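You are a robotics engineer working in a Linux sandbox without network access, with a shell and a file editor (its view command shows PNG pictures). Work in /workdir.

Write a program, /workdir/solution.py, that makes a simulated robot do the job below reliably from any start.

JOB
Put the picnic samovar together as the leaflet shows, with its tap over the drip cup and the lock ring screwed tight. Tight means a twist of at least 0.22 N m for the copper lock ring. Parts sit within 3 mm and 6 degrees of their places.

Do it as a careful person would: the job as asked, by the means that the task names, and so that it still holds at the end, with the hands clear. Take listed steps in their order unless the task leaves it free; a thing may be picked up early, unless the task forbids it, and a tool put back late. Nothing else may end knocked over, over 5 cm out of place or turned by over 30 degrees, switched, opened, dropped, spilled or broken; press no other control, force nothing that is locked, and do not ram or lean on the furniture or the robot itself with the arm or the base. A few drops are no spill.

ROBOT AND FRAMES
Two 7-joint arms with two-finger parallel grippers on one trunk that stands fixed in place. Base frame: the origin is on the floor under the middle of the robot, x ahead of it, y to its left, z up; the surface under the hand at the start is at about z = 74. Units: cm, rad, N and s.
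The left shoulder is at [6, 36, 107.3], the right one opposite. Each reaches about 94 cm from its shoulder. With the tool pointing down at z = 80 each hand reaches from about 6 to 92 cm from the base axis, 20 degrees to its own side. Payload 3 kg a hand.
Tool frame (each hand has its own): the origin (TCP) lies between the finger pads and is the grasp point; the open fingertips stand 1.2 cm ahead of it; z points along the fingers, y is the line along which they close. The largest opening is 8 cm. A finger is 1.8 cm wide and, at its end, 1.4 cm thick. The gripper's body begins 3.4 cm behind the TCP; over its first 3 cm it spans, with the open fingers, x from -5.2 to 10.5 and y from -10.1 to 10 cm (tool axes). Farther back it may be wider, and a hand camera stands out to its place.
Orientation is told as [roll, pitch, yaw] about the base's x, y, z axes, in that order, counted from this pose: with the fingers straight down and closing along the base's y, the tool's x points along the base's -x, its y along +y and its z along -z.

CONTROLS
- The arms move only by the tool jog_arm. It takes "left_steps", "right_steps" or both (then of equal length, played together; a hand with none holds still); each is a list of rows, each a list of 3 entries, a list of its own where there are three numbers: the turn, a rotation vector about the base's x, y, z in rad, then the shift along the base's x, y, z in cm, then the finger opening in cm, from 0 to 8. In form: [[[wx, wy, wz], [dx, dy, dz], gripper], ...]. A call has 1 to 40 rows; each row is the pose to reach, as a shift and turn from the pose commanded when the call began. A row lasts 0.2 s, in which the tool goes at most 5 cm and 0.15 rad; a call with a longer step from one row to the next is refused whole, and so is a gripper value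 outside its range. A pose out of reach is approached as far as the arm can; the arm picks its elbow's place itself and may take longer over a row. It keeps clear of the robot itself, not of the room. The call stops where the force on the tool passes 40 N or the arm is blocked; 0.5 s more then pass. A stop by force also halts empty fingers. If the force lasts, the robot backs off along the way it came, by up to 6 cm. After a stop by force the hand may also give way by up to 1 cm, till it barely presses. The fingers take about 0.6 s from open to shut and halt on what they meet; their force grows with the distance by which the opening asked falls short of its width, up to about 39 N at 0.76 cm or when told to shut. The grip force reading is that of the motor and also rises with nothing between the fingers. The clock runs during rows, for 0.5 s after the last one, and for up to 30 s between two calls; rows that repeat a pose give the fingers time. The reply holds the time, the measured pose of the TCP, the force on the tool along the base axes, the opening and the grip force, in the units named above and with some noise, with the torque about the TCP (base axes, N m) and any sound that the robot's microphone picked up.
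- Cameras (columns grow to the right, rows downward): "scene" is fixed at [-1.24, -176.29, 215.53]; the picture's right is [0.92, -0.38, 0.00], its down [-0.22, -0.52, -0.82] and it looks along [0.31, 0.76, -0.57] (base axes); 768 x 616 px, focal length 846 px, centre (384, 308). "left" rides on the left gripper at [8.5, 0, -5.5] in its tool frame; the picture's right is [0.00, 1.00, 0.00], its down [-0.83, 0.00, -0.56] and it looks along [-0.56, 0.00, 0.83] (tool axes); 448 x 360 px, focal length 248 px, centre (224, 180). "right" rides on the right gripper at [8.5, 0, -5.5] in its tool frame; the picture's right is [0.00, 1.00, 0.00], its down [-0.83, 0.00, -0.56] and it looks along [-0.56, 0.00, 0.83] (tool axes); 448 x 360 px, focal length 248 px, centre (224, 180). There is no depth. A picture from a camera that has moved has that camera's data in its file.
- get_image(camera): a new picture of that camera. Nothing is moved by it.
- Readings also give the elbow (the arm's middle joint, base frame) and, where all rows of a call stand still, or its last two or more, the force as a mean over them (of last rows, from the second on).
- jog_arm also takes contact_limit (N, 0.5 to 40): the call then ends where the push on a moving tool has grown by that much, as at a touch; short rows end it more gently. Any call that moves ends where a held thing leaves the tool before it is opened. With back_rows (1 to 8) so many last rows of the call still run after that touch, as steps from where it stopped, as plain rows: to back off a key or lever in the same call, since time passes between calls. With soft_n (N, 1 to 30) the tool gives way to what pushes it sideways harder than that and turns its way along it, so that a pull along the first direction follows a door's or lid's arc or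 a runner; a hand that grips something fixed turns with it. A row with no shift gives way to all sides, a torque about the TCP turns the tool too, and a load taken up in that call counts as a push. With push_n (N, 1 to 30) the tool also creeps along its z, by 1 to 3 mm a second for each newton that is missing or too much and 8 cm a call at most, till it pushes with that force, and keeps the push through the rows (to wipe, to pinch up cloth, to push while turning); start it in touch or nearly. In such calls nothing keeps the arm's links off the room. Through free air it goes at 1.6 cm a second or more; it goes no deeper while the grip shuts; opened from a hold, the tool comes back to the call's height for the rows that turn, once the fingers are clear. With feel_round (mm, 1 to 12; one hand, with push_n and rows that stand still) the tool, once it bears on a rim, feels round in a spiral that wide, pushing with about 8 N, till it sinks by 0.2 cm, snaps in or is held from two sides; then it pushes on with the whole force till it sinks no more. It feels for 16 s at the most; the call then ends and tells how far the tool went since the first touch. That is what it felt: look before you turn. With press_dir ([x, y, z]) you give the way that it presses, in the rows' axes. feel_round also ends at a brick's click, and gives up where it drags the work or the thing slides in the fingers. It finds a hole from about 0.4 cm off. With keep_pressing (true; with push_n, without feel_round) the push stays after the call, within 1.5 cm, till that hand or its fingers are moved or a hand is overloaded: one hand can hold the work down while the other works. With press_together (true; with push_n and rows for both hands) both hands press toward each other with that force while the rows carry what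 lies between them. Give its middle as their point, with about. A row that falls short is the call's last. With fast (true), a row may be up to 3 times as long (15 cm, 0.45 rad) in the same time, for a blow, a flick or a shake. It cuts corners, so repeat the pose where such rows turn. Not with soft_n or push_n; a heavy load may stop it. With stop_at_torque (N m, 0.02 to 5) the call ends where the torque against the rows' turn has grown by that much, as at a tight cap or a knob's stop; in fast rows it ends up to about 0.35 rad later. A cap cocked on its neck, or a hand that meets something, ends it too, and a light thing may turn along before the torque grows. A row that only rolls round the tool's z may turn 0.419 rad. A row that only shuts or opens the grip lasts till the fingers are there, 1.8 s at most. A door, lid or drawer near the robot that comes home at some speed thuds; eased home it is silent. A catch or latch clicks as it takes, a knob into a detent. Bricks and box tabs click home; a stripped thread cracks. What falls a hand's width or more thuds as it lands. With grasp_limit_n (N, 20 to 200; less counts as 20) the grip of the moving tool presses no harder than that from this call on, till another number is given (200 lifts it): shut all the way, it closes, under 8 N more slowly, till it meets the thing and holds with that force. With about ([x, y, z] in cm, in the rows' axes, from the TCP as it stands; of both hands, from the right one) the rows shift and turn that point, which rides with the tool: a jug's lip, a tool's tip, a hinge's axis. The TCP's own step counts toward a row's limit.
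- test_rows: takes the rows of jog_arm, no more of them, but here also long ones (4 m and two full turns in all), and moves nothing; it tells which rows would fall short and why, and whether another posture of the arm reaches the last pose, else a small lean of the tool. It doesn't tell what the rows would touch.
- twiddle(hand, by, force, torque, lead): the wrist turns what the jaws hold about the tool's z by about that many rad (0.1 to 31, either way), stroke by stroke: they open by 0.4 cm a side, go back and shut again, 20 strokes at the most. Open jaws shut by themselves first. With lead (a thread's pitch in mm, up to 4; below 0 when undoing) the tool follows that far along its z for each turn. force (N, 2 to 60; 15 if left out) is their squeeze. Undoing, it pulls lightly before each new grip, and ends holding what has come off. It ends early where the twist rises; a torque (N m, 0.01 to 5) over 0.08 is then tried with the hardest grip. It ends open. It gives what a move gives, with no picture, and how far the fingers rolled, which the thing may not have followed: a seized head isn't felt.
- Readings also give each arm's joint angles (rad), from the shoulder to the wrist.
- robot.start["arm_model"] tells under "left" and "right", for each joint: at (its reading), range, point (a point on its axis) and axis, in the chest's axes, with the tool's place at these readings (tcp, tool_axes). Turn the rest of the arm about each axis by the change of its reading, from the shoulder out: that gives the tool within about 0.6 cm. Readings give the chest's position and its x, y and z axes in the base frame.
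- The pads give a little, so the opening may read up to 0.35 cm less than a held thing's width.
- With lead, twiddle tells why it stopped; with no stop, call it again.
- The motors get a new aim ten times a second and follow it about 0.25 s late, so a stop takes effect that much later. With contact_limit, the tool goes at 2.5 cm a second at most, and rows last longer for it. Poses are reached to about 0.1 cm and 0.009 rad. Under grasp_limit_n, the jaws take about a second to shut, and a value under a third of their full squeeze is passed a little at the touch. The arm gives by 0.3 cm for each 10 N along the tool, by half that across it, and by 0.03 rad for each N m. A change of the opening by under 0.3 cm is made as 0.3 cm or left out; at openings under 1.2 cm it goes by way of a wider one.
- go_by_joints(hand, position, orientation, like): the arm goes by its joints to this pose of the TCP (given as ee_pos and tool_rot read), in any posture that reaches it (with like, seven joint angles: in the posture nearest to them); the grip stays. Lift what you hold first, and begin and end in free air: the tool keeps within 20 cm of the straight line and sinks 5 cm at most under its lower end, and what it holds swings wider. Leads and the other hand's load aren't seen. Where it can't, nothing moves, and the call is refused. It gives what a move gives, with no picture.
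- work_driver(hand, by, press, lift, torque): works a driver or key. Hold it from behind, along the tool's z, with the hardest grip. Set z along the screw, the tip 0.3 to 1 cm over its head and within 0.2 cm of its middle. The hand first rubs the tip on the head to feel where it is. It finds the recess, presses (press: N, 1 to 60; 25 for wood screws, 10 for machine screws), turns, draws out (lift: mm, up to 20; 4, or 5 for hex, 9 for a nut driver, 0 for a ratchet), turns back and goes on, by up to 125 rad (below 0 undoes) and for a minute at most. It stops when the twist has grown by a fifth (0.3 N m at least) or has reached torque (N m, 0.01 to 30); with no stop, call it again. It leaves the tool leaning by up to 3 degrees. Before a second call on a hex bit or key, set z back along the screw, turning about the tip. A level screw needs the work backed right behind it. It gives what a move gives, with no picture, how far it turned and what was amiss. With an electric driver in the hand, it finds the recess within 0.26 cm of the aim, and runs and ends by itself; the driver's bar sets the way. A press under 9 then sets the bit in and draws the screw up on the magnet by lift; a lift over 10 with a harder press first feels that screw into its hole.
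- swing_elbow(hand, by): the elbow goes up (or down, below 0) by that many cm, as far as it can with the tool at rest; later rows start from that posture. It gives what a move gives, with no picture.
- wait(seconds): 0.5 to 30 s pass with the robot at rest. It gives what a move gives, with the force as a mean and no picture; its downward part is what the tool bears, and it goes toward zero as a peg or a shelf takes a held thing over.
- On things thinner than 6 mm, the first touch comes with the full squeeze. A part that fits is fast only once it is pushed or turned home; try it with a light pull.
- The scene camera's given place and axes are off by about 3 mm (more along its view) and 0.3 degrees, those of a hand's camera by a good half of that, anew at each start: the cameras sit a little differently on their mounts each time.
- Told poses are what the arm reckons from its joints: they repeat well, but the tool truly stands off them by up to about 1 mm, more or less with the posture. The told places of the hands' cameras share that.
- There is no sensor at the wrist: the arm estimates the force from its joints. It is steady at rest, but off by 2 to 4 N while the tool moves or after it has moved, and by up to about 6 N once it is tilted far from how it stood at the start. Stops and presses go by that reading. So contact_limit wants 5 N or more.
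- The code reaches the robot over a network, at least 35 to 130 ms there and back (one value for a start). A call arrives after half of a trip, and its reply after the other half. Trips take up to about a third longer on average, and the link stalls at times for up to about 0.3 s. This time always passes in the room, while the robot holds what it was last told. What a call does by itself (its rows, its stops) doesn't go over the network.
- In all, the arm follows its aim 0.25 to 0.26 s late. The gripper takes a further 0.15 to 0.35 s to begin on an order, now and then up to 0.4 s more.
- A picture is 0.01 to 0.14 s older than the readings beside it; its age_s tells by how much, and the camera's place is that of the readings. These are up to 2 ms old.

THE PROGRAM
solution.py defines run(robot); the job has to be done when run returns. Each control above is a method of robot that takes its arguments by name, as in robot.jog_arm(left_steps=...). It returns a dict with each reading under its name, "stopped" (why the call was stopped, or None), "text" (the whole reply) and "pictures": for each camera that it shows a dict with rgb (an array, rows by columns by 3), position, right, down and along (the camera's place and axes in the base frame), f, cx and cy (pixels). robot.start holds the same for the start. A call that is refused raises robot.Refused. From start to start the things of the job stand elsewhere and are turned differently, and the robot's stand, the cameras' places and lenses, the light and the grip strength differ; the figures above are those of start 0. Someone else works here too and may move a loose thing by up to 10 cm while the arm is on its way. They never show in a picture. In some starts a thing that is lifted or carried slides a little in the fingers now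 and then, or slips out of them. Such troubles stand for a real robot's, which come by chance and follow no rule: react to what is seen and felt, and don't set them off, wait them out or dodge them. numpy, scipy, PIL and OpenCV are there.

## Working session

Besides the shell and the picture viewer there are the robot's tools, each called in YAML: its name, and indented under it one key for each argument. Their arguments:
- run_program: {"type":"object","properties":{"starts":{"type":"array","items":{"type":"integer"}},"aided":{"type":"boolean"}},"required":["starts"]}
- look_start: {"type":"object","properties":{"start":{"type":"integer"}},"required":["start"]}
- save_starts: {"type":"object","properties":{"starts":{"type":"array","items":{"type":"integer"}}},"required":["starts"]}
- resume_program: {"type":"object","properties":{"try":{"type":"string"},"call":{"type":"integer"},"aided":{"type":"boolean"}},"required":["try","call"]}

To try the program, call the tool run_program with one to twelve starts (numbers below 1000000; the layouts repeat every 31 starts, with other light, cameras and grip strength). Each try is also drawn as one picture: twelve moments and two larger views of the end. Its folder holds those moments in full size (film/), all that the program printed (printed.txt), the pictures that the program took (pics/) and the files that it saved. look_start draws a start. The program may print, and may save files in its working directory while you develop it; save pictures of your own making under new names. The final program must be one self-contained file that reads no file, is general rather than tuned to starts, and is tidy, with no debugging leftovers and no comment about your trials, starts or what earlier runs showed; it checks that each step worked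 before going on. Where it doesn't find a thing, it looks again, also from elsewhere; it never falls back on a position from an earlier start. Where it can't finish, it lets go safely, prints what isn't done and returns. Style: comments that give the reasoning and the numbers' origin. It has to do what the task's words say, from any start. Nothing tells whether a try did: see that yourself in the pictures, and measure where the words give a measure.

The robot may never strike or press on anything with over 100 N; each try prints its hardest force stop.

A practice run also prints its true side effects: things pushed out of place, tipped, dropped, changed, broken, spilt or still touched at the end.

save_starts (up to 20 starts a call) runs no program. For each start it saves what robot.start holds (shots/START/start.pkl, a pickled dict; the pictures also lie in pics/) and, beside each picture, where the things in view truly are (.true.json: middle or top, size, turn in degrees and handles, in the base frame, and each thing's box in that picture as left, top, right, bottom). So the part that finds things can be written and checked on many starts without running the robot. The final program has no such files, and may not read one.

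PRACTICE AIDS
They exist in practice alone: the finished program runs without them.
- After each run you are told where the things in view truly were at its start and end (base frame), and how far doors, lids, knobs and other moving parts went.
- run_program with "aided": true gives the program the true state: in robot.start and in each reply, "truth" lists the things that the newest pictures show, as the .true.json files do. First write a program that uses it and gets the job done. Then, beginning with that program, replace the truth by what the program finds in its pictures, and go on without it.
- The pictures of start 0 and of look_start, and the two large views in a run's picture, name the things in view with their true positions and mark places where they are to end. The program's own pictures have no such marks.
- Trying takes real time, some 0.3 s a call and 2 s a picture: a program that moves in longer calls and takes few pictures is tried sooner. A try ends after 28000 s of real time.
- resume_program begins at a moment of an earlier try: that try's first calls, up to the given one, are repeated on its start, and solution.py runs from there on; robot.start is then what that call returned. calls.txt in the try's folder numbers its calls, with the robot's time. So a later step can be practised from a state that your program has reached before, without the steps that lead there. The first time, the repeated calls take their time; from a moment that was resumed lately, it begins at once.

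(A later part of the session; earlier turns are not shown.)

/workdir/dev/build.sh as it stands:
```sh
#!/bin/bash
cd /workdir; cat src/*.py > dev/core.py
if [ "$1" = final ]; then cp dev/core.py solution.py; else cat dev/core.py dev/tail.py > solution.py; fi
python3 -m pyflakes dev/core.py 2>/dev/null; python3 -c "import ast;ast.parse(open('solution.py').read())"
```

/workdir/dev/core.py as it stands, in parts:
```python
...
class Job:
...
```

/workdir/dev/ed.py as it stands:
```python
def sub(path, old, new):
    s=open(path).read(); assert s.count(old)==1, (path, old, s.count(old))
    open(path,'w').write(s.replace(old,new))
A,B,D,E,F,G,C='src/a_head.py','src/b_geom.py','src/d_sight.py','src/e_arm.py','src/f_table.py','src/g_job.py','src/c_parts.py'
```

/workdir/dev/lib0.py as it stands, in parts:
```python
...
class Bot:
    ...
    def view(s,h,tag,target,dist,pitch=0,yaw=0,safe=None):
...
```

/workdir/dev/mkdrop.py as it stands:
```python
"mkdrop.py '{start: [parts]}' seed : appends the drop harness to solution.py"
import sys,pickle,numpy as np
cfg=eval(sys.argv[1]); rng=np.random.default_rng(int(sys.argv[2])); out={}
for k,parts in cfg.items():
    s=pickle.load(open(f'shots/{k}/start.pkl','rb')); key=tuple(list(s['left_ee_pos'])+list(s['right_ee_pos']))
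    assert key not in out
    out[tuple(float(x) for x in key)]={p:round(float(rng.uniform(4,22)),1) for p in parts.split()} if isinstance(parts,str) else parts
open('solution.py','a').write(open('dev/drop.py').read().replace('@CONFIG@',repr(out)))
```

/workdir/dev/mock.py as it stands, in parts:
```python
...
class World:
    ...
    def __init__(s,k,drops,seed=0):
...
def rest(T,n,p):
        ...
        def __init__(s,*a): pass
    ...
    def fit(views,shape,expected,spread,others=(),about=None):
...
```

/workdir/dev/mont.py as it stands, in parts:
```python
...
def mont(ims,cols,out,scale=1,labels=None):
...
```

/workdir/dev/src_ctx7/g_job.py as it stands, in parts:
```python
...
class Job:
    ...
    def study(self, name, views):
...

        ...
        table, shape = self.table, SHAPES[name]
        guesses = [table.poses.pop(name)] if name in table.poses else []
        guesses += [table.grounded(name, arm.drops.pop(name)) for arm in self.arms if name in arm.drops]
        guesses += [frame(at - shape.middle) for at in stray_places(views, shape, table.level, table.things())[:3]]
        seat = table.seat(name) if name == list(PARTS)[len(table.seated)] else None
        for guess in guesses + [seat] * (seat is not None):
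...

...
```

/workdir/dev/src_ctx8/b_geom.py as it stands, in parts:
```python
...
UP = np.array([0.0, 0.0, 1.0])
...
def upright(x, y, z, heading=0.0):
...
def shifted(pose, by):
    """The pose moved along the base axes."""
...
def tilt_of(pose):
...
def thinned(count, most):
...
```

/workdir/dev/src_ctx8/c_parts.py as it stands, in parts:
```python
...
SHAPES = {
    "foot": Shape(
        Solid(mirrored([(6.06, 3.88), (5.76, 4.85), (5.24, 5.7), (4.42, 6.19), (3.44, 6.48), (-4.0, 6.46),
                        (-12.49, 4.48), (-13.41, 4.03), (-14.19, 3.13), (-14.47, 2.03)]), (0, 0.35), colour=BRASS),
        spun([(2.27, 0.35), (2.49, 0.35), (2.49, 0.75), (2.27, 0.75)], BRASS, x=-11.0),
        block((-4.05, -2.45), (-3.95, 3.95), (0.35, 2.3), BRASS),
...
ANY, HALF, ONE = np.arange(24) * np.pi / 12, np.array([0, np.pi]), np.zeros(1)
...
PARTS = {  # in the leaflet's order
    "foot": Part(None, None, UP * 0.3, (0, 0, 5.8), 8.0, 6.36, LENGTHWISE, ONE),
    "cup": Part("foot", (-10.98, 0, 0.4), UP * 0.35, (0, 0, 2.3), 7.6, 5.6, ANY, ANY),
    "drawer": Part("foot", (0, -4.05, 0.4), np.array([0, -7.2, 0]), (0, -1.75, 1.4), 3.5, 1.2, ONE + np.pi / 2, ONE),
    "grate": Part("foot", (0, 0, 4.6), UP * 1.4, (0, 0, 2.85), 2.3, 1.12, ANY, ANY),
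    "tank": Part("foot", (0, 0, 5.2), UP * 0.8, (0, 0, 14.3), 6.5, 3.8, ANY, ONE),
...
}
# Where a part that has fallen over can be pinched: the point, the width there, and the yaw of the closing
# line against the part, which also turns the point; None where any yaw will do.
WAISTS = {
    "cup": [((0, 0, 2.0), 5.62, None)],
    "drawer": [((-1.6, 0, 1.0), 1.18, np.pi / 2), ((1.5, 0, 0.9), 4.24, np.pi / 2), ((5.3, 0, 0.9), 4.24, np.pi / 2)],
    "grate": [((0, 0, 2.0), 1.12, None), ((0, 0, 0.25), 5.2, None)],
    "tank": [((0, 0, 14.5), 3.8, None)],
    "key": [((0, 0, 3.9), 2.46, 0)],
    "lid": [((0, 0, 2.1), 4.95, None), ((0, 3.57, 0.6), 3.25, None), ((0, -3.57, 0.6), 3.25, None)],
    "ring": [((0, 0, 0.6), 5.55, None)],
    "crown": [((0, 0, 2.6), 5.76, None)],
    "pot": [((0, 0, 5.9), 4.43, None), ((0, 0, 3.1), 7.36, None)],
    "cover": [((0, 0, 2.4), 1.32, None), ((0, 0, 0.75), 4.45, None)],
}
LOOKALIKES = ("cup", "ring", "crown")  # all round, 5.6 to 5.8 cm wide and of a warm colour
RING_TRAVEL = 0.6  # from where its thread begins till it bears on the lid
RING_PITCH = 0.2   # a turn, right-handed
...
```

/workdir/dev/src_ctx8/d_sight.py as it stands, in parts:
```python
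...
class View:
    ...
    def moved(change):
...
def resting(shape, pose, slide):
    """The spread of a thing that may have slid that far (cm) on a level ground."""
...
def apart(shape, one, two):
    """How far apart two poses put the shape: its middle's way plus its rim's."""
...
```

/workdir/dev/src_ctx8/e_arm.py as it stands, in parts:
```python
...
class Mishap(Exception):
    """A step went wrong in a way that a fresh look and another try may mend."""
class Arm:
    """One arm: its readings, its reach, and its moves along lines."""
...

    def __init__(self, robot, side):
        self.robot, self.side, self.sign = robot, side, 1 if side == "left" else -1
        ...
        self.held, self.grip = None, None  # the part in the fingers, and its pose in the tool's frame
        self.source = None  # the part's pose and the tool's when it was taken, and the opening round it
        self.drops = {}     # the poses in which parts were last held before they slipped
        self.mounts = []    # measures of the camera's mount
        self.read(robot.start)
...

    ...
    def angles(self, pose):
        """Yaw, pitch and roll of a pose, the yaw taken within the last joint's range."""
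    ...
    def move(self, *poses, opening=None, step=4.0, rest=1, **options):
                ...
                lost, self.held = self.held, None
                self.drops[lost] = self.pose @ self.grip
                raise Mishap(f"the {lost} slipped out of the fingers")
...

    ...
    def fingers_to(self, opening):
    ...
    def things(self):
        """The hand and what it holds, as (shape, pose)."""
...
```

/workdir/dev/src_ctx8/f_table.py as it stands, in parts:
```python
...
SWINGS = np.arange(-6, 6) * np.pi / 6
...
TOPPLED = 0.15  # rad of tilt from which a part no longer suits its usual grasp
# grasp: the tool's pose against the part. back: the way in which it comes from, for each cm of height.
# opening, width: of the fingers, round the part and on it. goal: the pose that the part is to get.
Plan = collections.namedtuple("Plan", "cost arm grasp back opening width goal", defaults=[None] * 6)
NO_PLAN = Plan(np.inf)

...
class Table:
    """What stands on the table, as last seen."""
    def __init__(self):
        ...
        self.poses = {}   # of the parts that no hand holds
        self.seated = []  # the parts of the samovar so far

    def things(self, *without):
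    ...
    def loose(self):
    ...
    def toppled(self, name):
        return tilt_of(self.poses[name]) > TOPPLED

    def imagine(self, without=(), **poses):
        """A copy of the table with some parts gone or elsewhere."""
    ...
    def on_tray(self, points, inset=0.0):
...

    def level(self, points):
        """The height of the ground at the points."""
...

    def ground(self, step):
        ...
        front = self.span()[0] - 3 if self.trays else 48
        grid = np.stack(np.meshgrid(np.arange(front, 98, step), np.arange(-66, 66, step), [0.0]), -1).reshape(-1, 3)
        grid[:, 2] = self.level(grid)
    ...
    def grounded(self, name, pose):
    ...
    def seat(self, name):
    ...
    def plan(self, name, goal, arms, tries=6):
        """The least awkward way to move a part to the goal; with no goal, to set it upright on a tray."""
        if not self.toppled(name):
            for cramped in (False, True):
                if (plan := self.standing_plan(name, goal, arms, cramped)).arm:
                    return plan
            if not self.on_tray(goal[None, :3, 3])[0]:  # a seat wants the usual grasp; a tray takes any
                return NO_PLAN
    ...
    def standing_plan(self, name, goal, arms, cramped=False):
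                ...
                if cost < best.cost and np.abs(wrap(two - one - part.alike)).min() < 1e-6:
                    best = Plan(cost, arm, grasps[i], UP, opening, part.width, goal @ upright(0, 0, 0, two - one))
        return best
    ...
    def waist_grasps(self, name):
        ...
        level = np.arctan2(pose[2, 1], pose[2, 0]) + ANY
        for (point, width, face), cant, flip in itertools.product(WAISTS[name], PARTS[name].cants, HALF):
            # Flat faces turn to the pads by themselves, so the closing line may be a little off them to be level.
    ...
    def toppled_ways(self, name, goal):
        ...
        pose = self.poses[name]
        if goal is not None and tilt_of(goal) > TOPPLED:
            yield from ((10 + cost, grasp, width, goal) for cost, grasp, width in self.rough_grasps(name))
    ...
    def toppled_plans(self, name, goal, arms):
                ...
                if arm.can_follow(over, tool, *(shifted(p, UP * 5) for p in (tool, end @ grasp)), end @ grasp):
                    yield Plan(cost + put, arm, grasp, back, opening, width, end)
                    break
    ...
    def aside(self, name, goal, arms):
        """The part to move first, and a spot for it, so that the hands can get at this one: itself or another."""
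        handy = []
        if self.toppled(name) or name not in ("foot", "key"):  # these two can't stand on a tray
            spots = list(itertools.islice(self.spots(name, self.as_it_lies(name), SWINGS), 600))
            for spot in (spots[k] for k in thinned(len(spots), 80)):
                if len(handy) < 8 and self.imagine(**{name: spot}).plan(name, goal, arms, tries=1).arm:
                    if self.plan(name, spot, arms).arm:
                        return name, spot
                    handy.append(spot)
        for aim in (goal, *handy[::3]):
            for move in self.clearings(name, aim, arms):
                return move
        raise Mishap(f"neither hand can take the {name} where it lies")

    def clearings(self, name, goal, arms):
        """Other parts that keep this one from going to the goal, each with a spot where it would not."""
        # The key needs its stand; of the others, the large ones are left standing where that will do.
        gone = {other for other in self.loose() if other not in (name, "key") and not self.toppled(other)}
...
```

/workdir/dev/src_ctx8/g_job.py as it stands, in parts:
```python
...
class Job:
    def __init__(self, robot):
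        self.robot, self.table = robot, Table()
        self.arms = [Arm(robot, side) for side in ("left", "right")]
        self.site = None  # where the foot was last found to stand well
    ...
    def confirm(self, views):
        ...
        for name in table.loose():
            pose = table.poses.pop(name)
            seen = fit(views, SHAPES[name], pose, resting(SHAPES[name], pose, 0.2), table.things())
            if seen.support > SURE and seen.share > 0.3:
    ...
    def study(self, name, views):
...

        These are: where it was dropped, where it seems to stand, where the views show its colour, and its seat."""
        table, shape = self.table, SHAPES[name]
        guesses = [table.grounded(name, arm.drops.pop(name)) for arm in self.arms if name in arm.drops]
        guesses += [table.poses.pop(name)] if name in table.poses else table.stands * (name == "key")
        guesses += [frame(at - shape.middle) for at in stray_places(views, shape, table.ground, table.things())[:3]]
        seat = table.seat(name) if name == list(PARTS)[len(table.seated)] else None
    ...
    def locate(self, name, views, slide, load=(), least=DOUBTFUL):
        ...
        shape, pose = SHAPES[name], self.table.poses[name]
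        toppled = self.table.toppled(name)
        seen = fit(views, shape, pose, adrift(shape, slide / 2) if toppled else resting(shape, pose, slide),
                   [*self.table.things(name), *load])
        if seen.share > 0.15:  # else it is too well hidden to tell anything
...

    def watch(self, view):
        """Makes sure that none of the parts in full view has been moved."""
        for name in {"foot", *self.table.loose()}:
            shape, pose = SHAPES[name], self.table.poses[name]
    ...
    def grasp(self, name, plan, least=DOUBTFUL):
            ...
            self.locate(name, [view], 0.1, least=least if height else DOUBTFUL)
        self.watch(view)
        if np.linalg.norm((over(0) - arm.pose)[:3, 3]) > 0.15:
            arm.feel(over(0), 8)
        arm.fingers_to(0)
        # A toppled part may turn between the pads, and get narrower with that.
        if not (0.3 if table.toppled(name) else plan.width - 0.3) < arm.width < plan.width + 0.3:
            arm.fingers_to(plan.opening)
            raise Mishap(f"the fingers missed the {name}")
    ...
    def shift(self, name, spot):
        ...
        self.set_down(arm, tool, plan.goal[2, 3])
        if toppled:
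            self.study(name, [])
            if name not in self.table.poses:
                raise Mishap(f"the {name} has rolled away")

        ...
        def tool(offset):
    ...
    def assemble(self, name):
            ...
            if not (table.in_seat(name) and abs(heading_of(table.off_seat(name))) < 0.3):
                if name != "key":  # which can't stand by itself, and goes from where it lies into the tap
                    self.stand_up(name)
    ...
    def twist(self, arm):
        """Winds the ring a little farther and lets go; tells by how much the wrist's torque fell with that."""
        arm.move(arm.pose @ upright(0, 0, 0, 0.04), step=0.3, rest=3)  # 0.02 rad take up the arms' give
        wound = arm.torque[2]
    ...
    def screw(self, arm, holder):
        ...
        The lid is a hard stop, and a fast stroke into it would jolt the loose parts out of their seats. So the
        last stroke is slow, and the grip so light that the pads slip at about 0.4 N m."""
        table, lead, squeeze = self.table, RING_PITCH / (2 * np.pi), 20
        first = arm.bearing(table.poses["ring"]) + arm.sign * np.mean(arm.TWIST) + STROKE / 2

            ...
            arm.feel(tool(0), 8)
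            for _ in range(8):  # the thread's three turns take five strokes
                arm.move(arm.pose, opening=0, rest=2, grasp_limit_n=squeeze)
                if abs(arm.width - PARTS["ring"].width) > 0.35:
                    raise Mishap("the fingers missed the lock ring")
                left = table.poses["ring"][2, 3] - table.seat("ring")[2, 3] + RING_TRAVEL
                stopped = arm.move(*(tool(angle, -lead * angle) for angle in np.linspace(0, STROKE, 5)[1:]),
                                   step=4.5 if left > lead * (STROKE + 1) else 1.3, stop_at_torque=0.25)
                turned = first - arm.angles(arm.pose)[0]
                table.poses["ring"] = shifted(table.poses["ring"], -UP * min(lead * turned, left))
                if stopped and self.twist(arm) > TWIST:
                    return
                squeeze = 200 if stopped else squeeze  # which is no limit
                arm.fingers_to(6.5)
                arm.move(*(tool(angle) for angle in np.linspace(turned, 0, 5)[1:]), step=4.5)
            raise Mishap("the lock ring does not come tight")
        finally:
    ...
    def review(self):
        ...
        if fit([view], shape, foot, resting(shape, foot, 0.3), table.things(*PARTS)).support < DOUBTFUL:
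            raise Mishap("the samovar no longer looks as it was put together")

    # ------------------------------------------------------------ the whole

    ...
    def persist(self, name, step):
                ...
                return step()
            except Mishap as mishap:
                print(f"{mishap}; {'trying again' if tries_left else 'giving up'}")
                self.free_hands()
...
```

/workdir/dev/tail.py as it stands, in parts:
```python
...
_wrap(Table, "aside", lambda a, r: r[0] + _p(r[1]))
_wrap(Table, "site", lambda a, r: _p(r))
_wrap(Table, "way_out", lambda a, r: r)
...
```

```bash
cd /workdir && cat > dev/t.py <<'E'
import sys; sys.path.append('/workdir/dev')
from ed import *
# --- waists
sub(C,'''# Where a part that has fallen over can be pinched: the point, the width there, and the yaw of the closing
# line against the part, which also turns the point; None where any yaw will do.
WAISTS = {
    "cup": [((0, 0, 2.0), 5.62, None)],
    "drawer": [((-1.6, 0, 1.0), 1.18, np.pi / 2), ((1.5, 0, 0.9), 4.24, np.pi / 2), ((5.3, 0, 0.9), 4.24, np.pi / 2)],
    "grate": [((0, 0, 2.0), 1.12, None), ((0, 0, 0.25), 5.2, None)],
    "tank": [((0, 0, 14.5), 3.8, None)],
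    "key": [((0, 0, 3.9), 2.46, 0)],
    "lid": [((0, 0, 2.1), 4.95, None), ((0, 3.57, 0.6), 3.25, None), ((0, -3.57, 0.6), 3.25, None)],
    "ring": [((0, 0, 0.6), 5.55, None)],
    "crown": [((0, 0, 2.6), 5.76, None)],
    "pot": [((0, 0, 5.9), 4.43, None), ((0, 0, 3.1), 7.36, None)],
    "cover": [((0, 0, 2.4), 1.32, None), ((0, 0, 0.75), 4.45, None)],
}
''','''# Where a part that has fallen over can be pinched. face: the yaw of the closing line against the part, which
# also turns the point; None where any yaw will do.
Waist = collections.namedtuple("Waist", "point width face cant", defaults=[None, 0])
WAISTS = {
    "cup": [Waist((0, 0, 2.0), 5.62)],
    "drawer": [Waist((-1.6, 0, 1.0), 1.18, np.pi / 2), *(Waist((x, 0, 0.9), 4.24, np.pi / 2) for x in (1.5, 5.3))],
    "grate": [Waist((0, 0, 2.0), 1.12), Waist((0, 0, 0.25), 5.2)],
    "tank": [Waist((0, 0, 14.5), 3.8)],
    "key": [*(Waist((0, 0, 3.9), 2.46, 0, cant) for cant in PARTS["key"].cants), Waist((0, 0, 3.9), 0.48, np.pi / 2)],
    "lid": [Waist((0, 0, 2.1), 4.95), *(Waist((0, y, 0.6), 3.25) for y in (3.57, -3.57))],
    "ring": [Waist((0, 0, 0.6), 5.55)],
    "crown": [Waist((0, 0, 2.6), 5.76)],
    "pot": [Waist((0, 0, 5.9), 4.43), Waist((0, 0, 3.1), 7.36)],
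    "cover": [Waist((0, 0, 2.4), 1.32), Waist((0, 0, 0.75), 4.45)],
}
''')
sub(F,"for (point, width, face), cant, flip in itertools.product(WAISTS[name], PARTS[name].cants, HALF):","for (point, width, face, cant), flip in itertools.product(WAISTS[name], HALF):")
# --- plan kind
sub(F,'''goal: the pose that the part is to get.
Plan = collections.namedtuple("Plan", "cost arm grasp back opening width goal", defaults=[None] * 6)''','''goal: the pose that the part is to get.
# usual: whether it is the grasp given in PARTS; in any other the part may turn between the pads.
Plan = collections.namedtuple("Plan", "cost arm grasp back opening width goal usual", defaults=[None] * 7)''')
sub(F,"best = Plan(cost, arm, grasps[i], UP, opening, part.width, goal @ upright(0, 0, 0, two - one))","end = goal @ upright(0, 0, 0, two - one)\n                    best = Plan(cost, arm, grasps[i], UP, opening, part.width, end, usual=True)")
sub(F,"yield Plan(cost + put, arm, grasp, back, opening, width, end)","yield Plan(cost + put, arm, grasp, back, opening, width, end, usual=False)")
sub(F,'''        if not self.toppled(name):
            for cramped''','''        if goal is not None and not self.toppled(name):
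            for cramped''')
sub(F,"if not self.on_tray(goal[None, :3, 3])[0]:  # a seat wants the usual grasp; a tray takes any","if not self.is_spot(goal):  # a seat wants the usual grasp; a tray takes any")
sub(F,"if goal is not None and tilt_of(goal) > TOPPLED:","if goal is not None and self.is_spot(goal):")
sub(F,'''    def level(self, points):''','''    def is_spot(self, pose):
        """Whether a pose is one on a tray."""
        return self.on_tray(pose[None, :3, 3])[0]

    def level(self, points):''')
sub(F,"np.arange(front, 98, step)","np.arange(front, 92, step)")
sub(F,'''        handy = []
        if self.toppled(name) or name not in ("foot", "key"):  # these two can't stand on a tray
            spots = list(itertools.islice(self.spots(name, self.as_it_lies(name), SWINGS), 600))
            for spot in (spots[k] for k in thinned(len(spots), 80)):
                if len(handy) < 8 and self.imagine(**{name: spot}).plan(name, goal, arms, tries=1).arm:
                    if self.plan(name, spot, arms).arm:
                        return name, spot
                    handy.append(spot)
        for aim in (goal, *handy[::3]):
            for move in self.clearings(name, aim, arms):
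                return move
''','''        handy = []
        spots = list(itertools.islice(self.spots(name, self.as_it_lies(name), SWINGS), 600 * (name != "foot")))
        if self.toppled(name) or name != "key":  # which would hardly keep standing on its plug
            for spot in (spots[k] for k in thinned(len(spots), 80)):
                if len(handy) < 8 and self.imagine(**{name: spot}).plan(name, goal, arms, tries=1).arm:
                    if self.plan(name, spot, arms).arm:
                        return name, spot
                    handy.append(spot)
        for aim in (goal, *handy[::3]):
            for move in self.clearings(name, aim, arms):
                return move
        # Failing that it is moved anyhow, upright if that can be done: it may well come to lie better.
        for spot in [None] * self.toppled(name) + [spots[k] for k in thinned(len(spots), 12)]:
            if self.plan(name, spot, arms).arm:
                return name, spot
''')
# --- traces
sub(F,'''        self.seated = []  # the parts of the samovar so far
''','''        self.traces = {}  # the poses in which parts were last known before they went missing
        self.seated = []  # the parts of the samovar so far
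''')
sub(E,"def __init__(self, robot, side):","def __init__(self, robot, side, traces):")
sub(E,"self.drops = {}     # the poses in which parts were last held before they slipped","self.traces = traces  # where the pose is noted in which a part slips")
sub(E,"self.source = None  # the","self.source = None    # the")
sub(E,"self.mounts = []    # measures","self.mounts = []      # measures")
sub(E,"self.drops[lost] =","self.traces[lost] =")
sub(G,"Arm(robot, side) for","Arm(robot, side, self.table.traces) for")
sub(G,'''            pose = table.poses.pop(name)
            seen = fit(views, SHAPES''','''            pose = table.traces[name] = table.poses.pop(name)
            seen = fit(views, SHAPES''')
sub(G,'''These are: where it was dropped, where it seems to stand, where the views show its colour, and its seat."""''','''These are: where it seems to stand, where it was last known, where the views show its colour, its seat."""''')
sub(G,'''        guesses = [table.grounded(name, arm.drops.pop(name)) for arm in self.arms if name in arm.drops]
        guesses += [table.poses.pop(name)] if name in table.poses else table.stands * (name == "key")
''','''        guesses = [table.poses.pop(name)] if name in table.poses else []
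        if name in table.traces and not (guesses and apart(shape, guesses[0], table.traces[name]) < 2):
            guesses.append(table.grounded(name, table.traces[name]))
''')
sub(G,'''        toppled = self.table.toppled(name)
        plan = self.take(name, spot)
''','''        table, plan = self.table, self.take(name, spot)
''')
sub(G,'''        if toppled:
            self.study(name, [])
            if name not in self.table.poses:
''','''        if not plan.usual:
            table.traces[name] = table.poses.pop(name)
            self.study(name, [])
            if name not in table.poses:
''')
# --- closing
sub(G,'''        arm.fingers_to(0)
        # A toppled part may turn between the pads, and get narrower with that.
        if not (0.3 if table.toppled(name) else plan.width - 0.3) < arm.width < plan.width + 0.3:
''','''        with contextlib.suppress(Mishap):  # a part that is jammed may set off a force stop, and yet be held
            arm.fingers_to(0)
        narrowest, widest = (plan.width - 0.3, plan.width + 0.3) if plan.usual else (0.2, plan.width + 0.5)
        if not narrowest < arm.width < widest:
''')
sub(G,'''if name != "key":  # which can't stand by itself, and goes from where it lies into the tap''','''if name != "key":  # which hardly stands by itself, and goes from where it lies into the tap''')
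# --- screwing
sub(G,"arm.move(arm.pose @ upright(0, 0, 0, 0.04), step=0.3, rest=3)  # 0.02 rad take up the arms' give","arm.move(arm.pose @ upright(0, 0, 0, 0.06), step=0.3, rest=3)  # half of it takes up the give of arms and pads")
sub(G,'''and the grip so light that the pads slip at about 0.4 N m."""
        table, lead, squeeze = self.table, RING_PITCH / (2 * np.pi), 20
''','''and the grip so light that the pads slip by 0.7 N m. The torque that the joints
        tell is off by up to 0.3 N m in motion, so a stop only counts once twist() has borne it out at rest."""
        table, lead, start = self.table, RING_PITCH / (2 * np.pi), 0
''')
sub(G,'''            for _ in range(8):  # the thread's three turns take five strokes
                arm.move(arm.pose, opening=0, rest=2, grasp_limit_n=squeeze)
                if abs(arm.width - PARTS["ring"].width) > 0.35:
                    raise Mishap("the fingers missed the lock ring")
                left = table.poses["ring"][2, 3] - table.seat("ring")[2, 3] + RING_TRAVEL
                stopped = arm.move(*(tool(angle, -lead * angle) for angle in np.linspace(0, STROKE, 5)[1:]),
                                   step=4.5 if left > lead * (STROKE + 1) else 1.3, stop_at_torque=0.25)
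                turned = first - arm.angles(arm.pose)[0]
                table.poses["ring"] = shifted(table.poses["ring"], -UP * min(lead * turned, left))
                if stopped and self.twist(arm) > TWIST:
                    return
                squeeze = 200 if stopped else squeeze  # which is no limit
                arm.fingers_to(6.5)
                arm.move(*(tool(angle) for angle in np.linspace(turned, 0, 5)[1:]), step=4.5)
''','''            for squeeze in [20] * 12 + [200] * 6:  # the thread's three turns take five strokes; 200 is no limit
                arm.move(arm.pose, opening=0, rest=2, grasp_limit_n=squeeze)
                if abs(arm.width - PARTS["ring"].width) > 0.35:
                    raise Mishap("the fingers missed the lock ring")
                left = table.poses["ring"][2, 3] - table.seat("ring")[2, 3] + RING_TRAVEL
                step, limit = (4.5, 0.5) if left > lead * (STROKE - start + 1) else (1.3, 0.25)
                stroke = [tool(angle, -lead * (angle - start)) for angle in np.linspace(start, STROKE, 5)[1:]]
                stopped = arm.move(*stroke, step=step, stop_at_torque=limit)
                end = first - arm.angles(arm.pose)[0]
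                table.poses["ring"] = shifted(table.poses["ring"], -UP * min(lead * (end - start), left))
                if stopped and self.twist(arm) > TWIST:
                    return
                start = end + 0.06 if end < STROKE - 0.5 else 0
                if not start:
                    arm.fingers_to(6.5)
                    arm.move(*(tool(angle) for angle in np.linspace(end, 0, 5)[1:]), step=4.5)
''')
E
python dev/t.py && sh dev/build.sh && awk 'length>120' src/*.py; cat dev/mock.py | head -120; cat dev/mm.sh dev/cov.sh dev/tcover.py dev/taside.py
```

```text
        """Grasps for a pinch at the TCP: the hand rises till its fingertips are free, and the part stays on the pads."""
"""Kinematic stand-in with true-pose vision: finds coding errors and planning dead ends."""
from data import *
import core, traceback
NAME={id(s):n for n,s in SHAPES.items()}
class World:
    class Refused(Exception): pass
    def __init__(s,k,drops,seed=0):
        st,tr=load(k); s2,tr2=load(k+31); tr={**tr2,**tr}; s.start=st; s.true=tr; s.rng=np.random.default_rng(seed)
        s.tool={h:tool_of(st,h) for h in('left','right')}; s.w={h:8.0 for h in s.tool}; s.hold={}; s.drops=dict(drops); s.n=0; s.went=0; s.wound=False; s.rolled=0; s.pic=st['pictures']['left']
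    def reply(s,**k):
        r=dict(stopped=None,text='',**k) if 'text' not in k and 'stopped' not in k else {**dict(stopped=None,text=''),**k}
        for h,T in s.tool.items():
            r[h+'_ee_pos']=T[:3,3]; r[h+'_tool_rot']=Rotation.from_matrix(T[:3,:3]@TOOL_DOWN).as_euler('xyz'); r[h+'_width']=s.w[h]; r[h+'_joint angles']=[0]*7; r[h+'_torque']=[0,0,0.1+0.5*(s.wound and h in s.hold)]
        return r
    def test_rows(s,**k): return dict(text='every row is in reach')
    def get_image(s,camera): return dict(pictures={camera:s.pic})
    def twiddle(s,hand,**k):
        s.true['ring']=at_height(s.true['ring'],s.true['tank'][2,3]+13.3); s.tool[hand]=at_height(s.tool[hand],s.true['ring'][2,3]+1.35); return s.reply(text='rose to the torque')
    def jog_arm(s,**k):
        s.n+=1; h='left' if 'left_steps' in k else 'right'; T0=s.tool[h]; prev=np.zeros(6)
        for w,d,g in k[h+'_steps']:
            if np.linalg.norm(np.subtract(d,prev[3:]))>5 or np.linalg.norm(turn_vector(turn(w)@turn(prev[:3]).T))>0.15: raise s.Refused('long step')
            step=np.linalg.norm(np.subtract(d,prev[3:])); dr=np.linalg.norm(turn_vector(turn(w)@turn(prev[:3]).T)); prev=np.r_[w,d]
            s.tool[h]=frame(T0[:3,3]+d,turn(w)@T0[:3,:3])
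            if 'grasp_limit_n' in k and g==0: s.hold[h]=None; s.w[h]=5.5
            elif h in s.hold and s.hold[h] is None:
                s.rolled+=dr; s.true['ring']=at_height(s.true['ring'],s.true['tank'][2,3]+13.9-0.6*min(s.rolled/18.85,1)); s.wound=s.rolled>18.85
                if g>6: del s.hold[h]; s.w[h]=g
                if s.wound and 'stop_at_torque' in k: return s.reply(stopped='torque')
            elif h in s.hold:
                n,G=s.hold[h]; new=s.tool[h]@G
                if n=='foot':
                    for o in s.job.table.seated:
                        if o!='foot': s.true[o]=new@inverse(s.true['foot'])@s.true[o]
                s.true[n]=new; s.went+=step
                if g>s.w[h]+0.2:
                    del s.hold[h]; s.w[h]=g; s.settle(n)
                elif n in s.drops and s.went>10:
                    tilt=s.drops.pop(n); del s.hold[h]; s.w[h]=0; s.fall(n,tilt); return s.reply(stopped='the held thing left the tool')
            elif g<s.w[h]-1e-6 and (g==0 or abs(g-5.3)<1e-6):
                if g==0:
                    n,p=s.lastplan; s.hold[h]=(n,inverse(s.tool[h])@s.true[n]); s.w[h]=p.width; s.went=0
                else: s.w[h]=5.6
            elif not (abs(g-5.3)<1e-6): s.w[h]=g
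        return s.reply()
    def settle(s,n):
        T=s.job.table; p=s.true[n]
        if n!='foot' and PARTS[n].on in T.seated and np.linalg.norm(T.seat(n)[:3,3]-p[:3,3])<1: s.true[n]=upright(*T.seat(n)[:3,3],heading_of(p)); return
        if tilt_of(p)<0.6: s.true[n]=T.grounded(n,upright(*p[:3,3],heading_of(p)))
        else: s.true[n]=rest(T,n,p)
        print('   set down',n,'tilt',round(tilt_of(p),2),'->',round(tilt_of(s.true[n]),2))
    def fall(s,n,tilt):
        T=s.job.table
        for _ in range(500):
            p=shifted(frame(s.true[n][:3,3],turn(UP*s.rng.uniform(0,7))@turn([tilt,0,0])@turn(UP*s.rng.uniform(0,7))),np.r_[s.rng.normal(size=2)*6,0])
            p=rest(T,n,p); pts=skin_of([(SHAPES[n],p)],0.5)
            if clearance(pts,[t for t in T.things(n) if t[0] is not TRAY])>0.3 and len(set(T.on_tray(pts,-0.2))|set(T.on_tray(pts,0.8)))==1 and 58<pts[:,0].min() and pts[:,0].max()<90: break
        s.true[n]=p; print('   DROP',n,p[:3,3],'tilt',round(tilt_of(p),2))
def rest(T,n,p):
    "rolls downhill to a stable pose on a plane"
    pts=SHAPES[n].skin(0.4)[0]; c=pts.mean(0); R=p[:3,:3]; rng=np.random.default_rng(1)
    def h(R): return -((pts-c)@R[2]).min()
    for st in np.repeat([0.3 if n=='key' else 0.05,0.05,0.02,0.005],300):
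        Q=turn(np.r_[rng.normal(size=2)*st,0])@R
        if h(Q)<h(R): R=Q
    q=frame(carry(p,c)-R@c,R)
    if tilt_of(q)<0.05: q=upright(*q[:3,3],heading_of(q))
    return T.grounded(n,q)
def play(k,drops={},seed=0,verbose=True):
    W=World(k,drops,seed)
    class V:
        def __init__(s,*a): pass
    core.View=V; core.mount_error=lambda v:np.zeros(3)
    def name_of(shape): return 'key' if shape is KEY_IN_STAND else NAME.get(id(shape),'foot')
    def fit(views,shape,expected,spread,others=(),about=None):
        if shape is TRAY: return Sighting(expected,0.6,1,500)
        t=W.true[name_of(shape)]
        return Sighting(t,0.7,1,200) if apart(shape,t,expected)<1.5 else Sighting(expected,0.2,1,200)
    cnt=[0]
    def search(view,shape,rests,level,others):
        if shape is TRAY: cnt[0]+=1; return 0.6,W.true['trayL' if cnt[0]%2 else 'trayR']
        t=W.true[name_of(shape)]; return (0.7,t) if tilt_of(t)<0.1 else (0.1,t)
    core.fit=fit; core.search=search; core.righted=lambda view,shape,seen,*a:seen
    core.stray_places=lambda views,shape,level,others:[carry(W.true[name_of(shape)],shape.middle)]*bool(views)
    core.tumbled=lambda views,shape,place,level,others:[W.true[name_of(shape)]]
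    g=core.Job.__dict__.get('_grasp',core.Job.grasp); core.Job._grasp=g
    def grasp(self,name,plan,*a):
        W.lastplan=(name,plan)
        if self.table.toppled(name): print('   grasp toppled',name,plan.arm.side,f'cost {plan.cost:.0f} w {plan.width}',plan.arm.angles(self.table.poses[name]@plan.grasp),'->',plan.arm.angles(plan.goal@plan.grasp),f'end tilt {tilt_of(plan.goal):.2f}')
        return g(self,name,plan,*a)
    core.Job.grasp=grasp
    wo=core.Table.__dict__.get('_wo',core.Table.way_out); core.Table._wo=wo
    def way_out(self,arm):
        r=wo(self,arm)
        if r.any(): print('   slide',arm.held,r)
        return r
    core.Table.way_out=way_out
    W.job=core.Job(W); t0=time.time()
    try: W.job.run(); res='done'
    except Mishap as e: res=f'NOT DONE {e}'
    except Exception: res=traceback.format_exc()[-330:]
    print(k,drops,res,W.n,'calls',round(time.time()-t0),'s',flush=True)
if __name__=='__main__':
    for k in eval(sys.argv[1]): play(k,eval(sys.argv[2]) if len(sys.argv)>2 else {},k)
#!/bin/bash
# mm.sh "drops" : mock on 12 layouts
cd /workdir
timeout 570 python dev/mock.py "${2:-[0,2,3,4,5,6]}" "$1" > dev/m1.txt 2>&1 &
timeout 570 python dev/mock.py "${3:-[7,8,9,10,11,12]}" "$1" > dev/m2.txt 2>&1; wait
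cat dev/m1.txt dev/m2.txt | grep -v "set down foot\|trying again" | cut -c1-160
#!/bin/bash
cd /workdir
for a in "$@"; do timeout 900 python dev/tcover.py $a "range(0,12)" 2>&1 | tail -8; done
"coverage of the planner over plausible drop poses"
from mock import *
import core
def scene(k,name):
    W=World(k,{}); job=core.Job(W); T=job.table; tr=W.true
    T.trays=[tr['trayL'],tr['trayR']]; T.stands=[tr['key']]; T.poses={n:tr[n] for n in PARTS}
    f=f'dev/site{k}.npy'
    try: site=np.load(f)
    except OSError: site=T.site(job.arms); np.save(f,site)
    for n in PARTS:
        if n==name: break
        T.poses[n]=site if n=='foot' else T.seat(n); T.seated.append(n)
    return job,T
def drop(T,name,rng,tilt):
    src,dst=T.poses[name][:3,3].copy(),T.seat(name)[:3,3]; del T.poses[name]
    for _ in range(500):
        at=src+unit(dst-src)*rng.uniform(2,20)+np.r_[rng.normal(size=2)*3,0]
        p=frame(at,turn(UP*rng.uniform(0,7))@turn([tilt,0,0])@turn(UP*rng.uniform(0,7)))
        p=rest(T,name,p); pts=skin_of([(SHAPES[name],p)],0.5)
        if clearance(pts,[t for t in T.screens() if t[0] is not TRAY])>0.05 and len(set(T.on_tray(pts,-0.05))|set(T.on_tray(pts,0.65)))==1 and 57<pts[:,0].min() and pts[:,0].max()<90: 
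            if clearance(pts,T.things())<0 and not T.on_tray(pts).any(): p=shifted(p,UP*0.35)
            if clearance(pts+UP*0.4,T.things())>0: break
    T.poses[name]=p
if __name__=='__main__':
    name,tilt=sys.argv[1],float(sys.argv[2]); res=[]
    for seed in eval(sys.argv[3]):
        k=[0,2,3,4,5,6,7,8,9,11,12,13][seed%12]; job,T=scene(k,name); drop(T,name,np.random.default_rng(seed),tilt); t0=time.time()
        goal=T.seat(name) if name=='key' or not T.toppled(name) else None
        p=T.plan(name,goal,job.arms)
        if p.arm: r='P'
        else:
            try: r='A:'+T.aside(name,goal,job.arms)[0]
            except Mishap: r='FAIL'
        res.append(r)
        if r=='FAIL': print(seed,k,r,'rel foot',(inverse(T.poses['foot'])@T.poses[name])[:3,3],T.poses[name][:3,3],'axis',T.poses[name][:3,2],round(time.time()-t0),'s',flush=True)
    print(name,tilt,collections.Counter(res))
def topview(T,name,extra=(),s=9):
    im=np.full((40*s,70*s,3),60,np.uint8)
    P=[(skin_of([t],0.12),(255,40,40) if t[0] is SHAPES[name] else (90,200,255) if any(t is e for e in extra) else None) for t in [*T.things(),*extra]]
    for pts,c in sorted(P,key=lambda e:e[1] is not None):
        pts=pts[np.argsort(pts[:,2])]; u=((35-pts[:,1])*s).astype(int); v=((93-pts[:,0])*s).astype(int); ok=(u>=0)&(u<70*s)&(v>=0)&(v<40*s)
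        if ok.any(): im[v[ok],u[ok]]=c if c else cv2.applyColorMap(np.uint8(np.clip(np.sqrt(np.clip(pts[ok,2]-74,0,30))*55,0,255))[:,None],cv2.COLORMAP_VIRIDIS)[:,0,::-1]
    return im
from sv import *
S=pickle.load(open('runs/015_start1/shots.pkl','rb')); s=S[-1]
class R:
    def __init__(s,st): s.start=st
job=Job(R(load(1)[0])); T=job.table; T.poses=s['poses']; T.trays=s['trays']; T.stands=s['stands']; T.seated=s['seated']
t=time.time(); print(T.plan('drawer',T.seat('drawer'),job.arms).cost,T.plan('drawer',T.seat('drawer'),job.arms,True).cost,time.time()-t)
o,sp=T.aside('drawer',T.seat('drawer'),job.arms); print(o,sp[:3,3],T.poses[o][:3,3],time.time()-t)
print(T.plan('key',T.poses['key'],job.arms)[::2])
```

```bash
cd /workdir && cat > dev/t.py <<'E'
import sys; sys.path.append('dev')
from sv import *
from mock import World
import time
np.set_printoptions(suppress=True,precision=2)
for k in (6,14,16):
    S=shots(28,k); s=[s for s in S if 'key' in s['poses'] and 'key' not in s['seated']][-1]
    job=Job(World(k,{})); T=job.table; T.poses=dict(s['poses']); T.trays=s['trays']; T.stands=s['stands']; T.seated=s['seated']
    print(k,T.poses['key'][:3,3],'axis',T.poses['key'][:3,2],'x',T.poses['key'][:3,0],T.seated)
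    for it in range(3):
        t=time.time(); p=T.plan('key',T.seat('key'),job.arms)
        if p.arm: print('  plan',p.arm.side,round(p.cost),p.width,p.usual); break
        try: n,spot=T.aside('key',T.seat('key'),job.arms)
        except Mishap as e: print('  FAIL',e,round(time.time()-t)); break
        p=T.plan(n,spot,job.arms); print('  aside',n,None if spot is None else spot[:3,3],p.arm.side,'w',round(p.width,2),p.arm.angles(T.poses[n]@p.grasp),p.arm.angles(p.goal@p.grasp),'end',p.goal[:3,3],p.goal[:3,2],round(time.time()-t),'s'); T.poses[n]=p.goal
E
python dev/t.py
```

```text
6 [65.13 11.32 76.39] axis [-0.96  0.04 -0.28] x [ 0.07  0.99 -0.11] ['foot', 'cup', 'drawer', 'grate', 'tank']Traceback (most recent call last):
  File "/workdir/dev/t.py", line 13, in <module>
    try: n,spot=T.aside('key',T.seat('key'),job.arms)
                ~~~~~~~^^^^^^^^^^^^^^^^^^^^^^^^^^^^^^
  File "/workdir/dev/core.py", line 1344, in aside
    for spot in [None] * self.toppled(name) + [spots[k] for k in thinned(len(spots), 12)]:
                ~~~~~~~^~~~~~~~~~~~~~~~~~~~
TypeError: can't multiply sequence by non-int of type 'numpy.bool'
```

```bash
cd /workdir && sh dev/mm.sh "dict(key=1.57,cup=1.57)" "[0,2,3]" "[7,8,9]" | grep -v "^   "
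```

```text
0 {'key': 1.57, 'cup': 1.57} done 312 calls 31 s
2 {'key': 1.57, 'cup': 1.57} done 328 calls 40 s
3 {'key': 1.57, 'cup': 1.57} done 331 calls 36 s
7 {'key': 1.57, 'cup': 1.57} e(name, goal, self.arms))
  File "/workdir/dev/core.py", line 1344, in aside
TypeError: can't multiply sequence by non-int of type 'numpy.bool'
 154 calls 46 s
8 {'key': 1.57, 'cup': 1.57} done 305 calls 27 s
9 {'key': 1.57, 'cup': 1.57} done 330 calls 33 s
```

```bash
cd /workdir && cat > dev/t2.py <<'E'
import sys; sys.path.append('/workdir/dev')
from ed import *
sub(F,"return tilt_of(self.poses[name]) > TOPPLED","return bool(tilt_of(self.poses[name]) > TOPPLED)")
sub(F,'''"""Grasps for a pinch at the TCP: the hand rises till its fingertips are free, and the part stays on the pads."""''','''"""Grasps for a pinch at the TCP: the hand rises till its fingertips are free, the part still on the pads."""''')
E
python dev/t2.py; sh dev/build.sh; python dev/t.py
```

```text
6 [65.13 11.32 76.39] axis [-0.96  0.04 -0.28] x [ 0.07  0.99 -0.11] ['foot', 'cup', 'drawer', 'grate', 'tank']
  aside key None left w 0.48 [-0.04 -0.41  0.  ] [ 1.01  1.   -0.  ] end [68.81 21.67 74.81] [-0.23 -0.36  0.9 ] 10 s
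  plan left 5 2.46 False
14 [64.68  3.29 74.  ] axis [0. 0. 1.] x [ 0.99 -0.11  0.  ] ['foot', 'cup', 'drawer', 'grate', 'tank']
  aside key [71.44 10.02 74.6 ] left w 0.48 [-1.68 -0.52  0.  ] [-1.68 -0.52  0.  ] end [71.44 10.02 74.6 ] [0. 0. 1.] 8 s
  plan left 5 2.46 True
16 [ 94.79 -14.19  77.42] axis [ 0.9  -0.11 -0.43] x [-0.19 -0.97 -0.14] ['foot', 'cup', 'drawer', 'grate', 'tank']
  FAIL neither hand can take the key where it lies 15
```

```bash
cd /workdir && grep "STUDIED key" runs/028_start16/log.txt | cut -c1-170; sed -i "s/for k in (6,14,16):/for k in (16,):/; s/and 'key' not in s\['seated'\]\]/and 'key' not in s['seated'] and s['poses']['key'][0,3]<90]/" dev/t.py && python dev/t.py; python dev/tcover.py key 1.57 "range(0,24)"
```

```text
[216   358] STUDIED key [62.39 13.55 74.28] h-20.5 t68.9 42s TRUE (array([61.6, 11.3, 73.2]), 70, 216)
[277   469] STUDIED key [ 94.27 -14.76  77.44] h102.1 t107.5 66s TRUE (array([61.6, 11.3, 73.2]), 70, 277)
[341   587] STUDIED key [ 95.35 -14.52  76.93] h129.3 t110.6 90s TRUE (array([61.6, 11.3, 73.2]), 70, 341)
[405   714] STUDIED key [ 94.79 -14.19  77.42] h-88.6 t115.4 105s TRUE (array([61.6, 11.3, 73.2]), 70, 405)
[469   837] STUDIED key [ 94.51 -15.04  77.39] h99.2 t111.2 97s TRUE (array([61.6, 11.3, 73.2]), 70, 469)
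16 [62.39 13.55 74.28] axis [-0.31 -0.88  0.36] x [ 0.94 -0.34 -0.02] ['foot', 'cup', 'drawer', 'grate', 'tank']
  aside key [73.66 26.38 75.07] left w 3.09 [-1.05 -0.3   0.  ] [-1.05 -0.3   0.  ] end [73.66 26.38 75.07] [-0.31 -0.88  0.36] 47 s
  aside key None left w 0.48 [ 1.23 -0.29  0.  ] [ 1.23  0.92 -0.  ] end [72.58 27.08 74.6 ] [ 0. -0.  1.] 43 s
  plan left 5 2.46 True
10 12 FAIL rel foot [-8.72 -4.81  1.41] [65.   -3.06 75.41] axis [ 0.77 -0.62 -0.16] 86 s
11 13 FAIL rel foot [-6.02  0.59  1.41] [65.56 -4.68 75.41] axis [-0.51 -0.84 -0.16] 56 s
15 4 FAIL rel foot [-7.43  2.94  1.41] [66.92  2.56 75.41] axis [ 0.34 -0.93 -0.16] 51 s
22 12 FAIL rel foot [-5.47  7.3   1.41] [70.89  8.   75.41] axis [-0.61 -0.77 -0.16] 60 s
key 1.57 Counter({'A:key': 14, 'P': 6, 'FAIL': 4})
```

```bash
cd /workdir && cat > dev/t.py <<'E'
import sys; sys.path.append('dev')
from sv import *
from mont import *
import os
ims=[]
for r,k in [(28,2),(28,13),(28,15),(28,17),(28,19),(28,1),(28,5),(24,0),(24,3),(24,4)]:
    try: s=shots(r,k)[-1]
    except Exception as e: print(r,k,'none'); continue
    T=Table(); T.poses=dict(s['poses']); T.trays=s['trays']; T.stands=s['stands']; T.seated=s['seated']; v=vw(s); out=[]
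    for n in PARTS:
        sh,p=SHAPES[n],T.poses[n]; f=fit([v],sh,p,resting(sh,p,0.25),T.things(n)); out.append(f"{n} {f.support:.2f}/{f.share:.1f}")
    print(r,k,*out); ims.append(v.raw[::-1,::-1].copy())
mont(ims[:6],3,'dev/a.png')
E
python dev/t.py
```

```text
28 2 foot 0.56/0.7 cup 0.59/1.0 drawer 0.49/0.3 grate 0.00/0.0 tank 0.50/0.6 key 0.60/0.8 lid 0.63/0.5 ring 0.40/0.6 crown 0.59/0.7 pot 0.45/0.8 cover 0.56/0.8
28 13 foot 0.62/0.7 cup 0.64/1.0 drawer 0.65/0.2 grate 0.00/0.0 tank 0.59/0.6 key 0.69/0.8 lid 0.68/0.6 ring 0.51/0.5 crown 0.57/0.8 pot 0.47/0.8 cover 0.69/0.8
28 15 foot 0.46/0.7 cup 0.50/1.0 drawer 0.57/0.2 grate 0.00/0.0 tank 0.46/0.6 key 0.49/0.8 lid 0.72/0.4 ring 0.31/0.6 crown 0.56/0.8 pot 0.39/0.8 cover 0.43/0.8
28 17 foot 0.55/0.7 cup 0.57/1.0 drawer 0.61/0.2 grate 0.00/0.0 tank 0.54/0.6 key 0.55/0.8 lid 0.59/0.6 ring 0.45/0.6 crown 0.58/0.7 pot 0.41/0.8 cover 0.52/0.8
28 19 foot 0.58/0.7 cup 0.61/1.0 drawer 0.62/0.2 grate 0.00/0.0 tank 0.54/0.6 key 0.65/0.8 lid 0.63/0.6 ring 0.29/0.6 crown 0.53/0.8 pot 0.44/0.8 cover 0.60/0.8
28 1 foot 0.52/0.7 cup 0.56/1.0 drawer 0.41/0.4 grate 0.00/0.0 tank 0.56/0.6 key 0.64/0.8 lid 0.64/0.6 ring 0.48/0.6 crown 0.59/0.7 pot 0.45/0.8 cover 0.62/0.8
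28 5 foot 0.51/0.7 cup 0.44/1.0 drawer 0.35/0.3 grate 0.00/0.0 tank 0.47/0.6 key 0.52/0.8 lid 0.55/0.6 ring 0.33/0.6 crown 0.40/0.8 pot 0.39/0.8 cover 0.39/0.8
24 0 foot 0.58/0.7 cup 0.63/1.0 drawer 0.48/0.4 grate 0.00/0.0 tank 0.56/0.6 key 0.55/0.8 lid 0.66/0.6 ring 0.49/0.6 crown 0.53/0.8 pot 0.42/0.8 cover 0.55/0.8
24 3 none
24 4 none
```

```bash
cd /workdir && cat > dev/t2.py <<'E'
import sys; sys.path.append('/workdir/dev')
from ed import *
sub(G,'''    def watch(self, view):
        """Makes sure that none of the parts in full view has been moved."""
        for name in {"foot", *self.table.loose()}:''','''    def watch(self, view, names):
        """Makes sure that none of these parts has been moved, as far as they are in full view."""
        for name in names:''')
sub(G,"self.watch(view)\n",'self.watch(view, {"foot", *table.loose()})\n')
sub(G,'''            raise Mishap("the samovar no longer looks as it was put together")
''','''            raise Mishap("the samovar no longer looks as it was put together")
        self.watch(view, PARTS)
''')
sub(G,"            except Mishap as mishap:\n","            except (Mishap, self.robot.Refused) as mishap:\n")
sub('dev/tail.py','''_wrap(Table, "site",''','''_wrap(Job, "twist", lambda a, r: round(r, 2))
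_wrap(Table, "site",''')
E
python dev/t2.py; sh dev/build.sh; for s in 6 14 16 10 18; do grep -h DROPS runs/028_start$s/log.txt; done; ls shots | sort -n | tr '\n' ' '
```

```text
[  0     0] DROPS {'cup': 13.2, 'grate': 21.1, 'key': 6.6, 'ring': 21.1, 'pot': 9.6}
[  0     0] DROPS {'cup': 12.2, 'grate': 6.4, 'key': 11.3, 'ring': 7.7, 'pot': 8.7}
[  0     0] DROPS {'foot': 18.5, 'grate': 18.5, 'key': 13.3, 'crown': 9.1}
[  0     0] DROPS {'drawer': 17.0, 'tank': 13.7, 'lid': 9.0, 'crown': 6.9, 'cover': 21.5}
[  0     0] DROPS {'tank': 4.9, 'key': 22.0, 'ring': 15.7, 'cover': 8.2}
0 1 2 3 4 5 6 7 8 9 10 11 12 13 14 15 16 17 18 19 31 32 33 34 35 36 37 38 39 40 41 42 43 44 45 46 47 48 49 50 
```

```bash
cd /workdir && sh dev/build.sh && python dev/mkdrop.py "{6:{'key':6.6,'pot':9.6}, 14:{'key':11.3,'ring':7.7}, 16:{'key':13.3,'crown':9.1}, 10:{'drawer':17.0,'tank':13.7,'lid':9.0}, 34:'key cover', 35:'key grate', 38:'key ring', 39:'cup key', 40:'drawer pot', 42:'lid crown', 43:'tank cover', 49:'grate pot'}" 5
```

```text
(no output)
```

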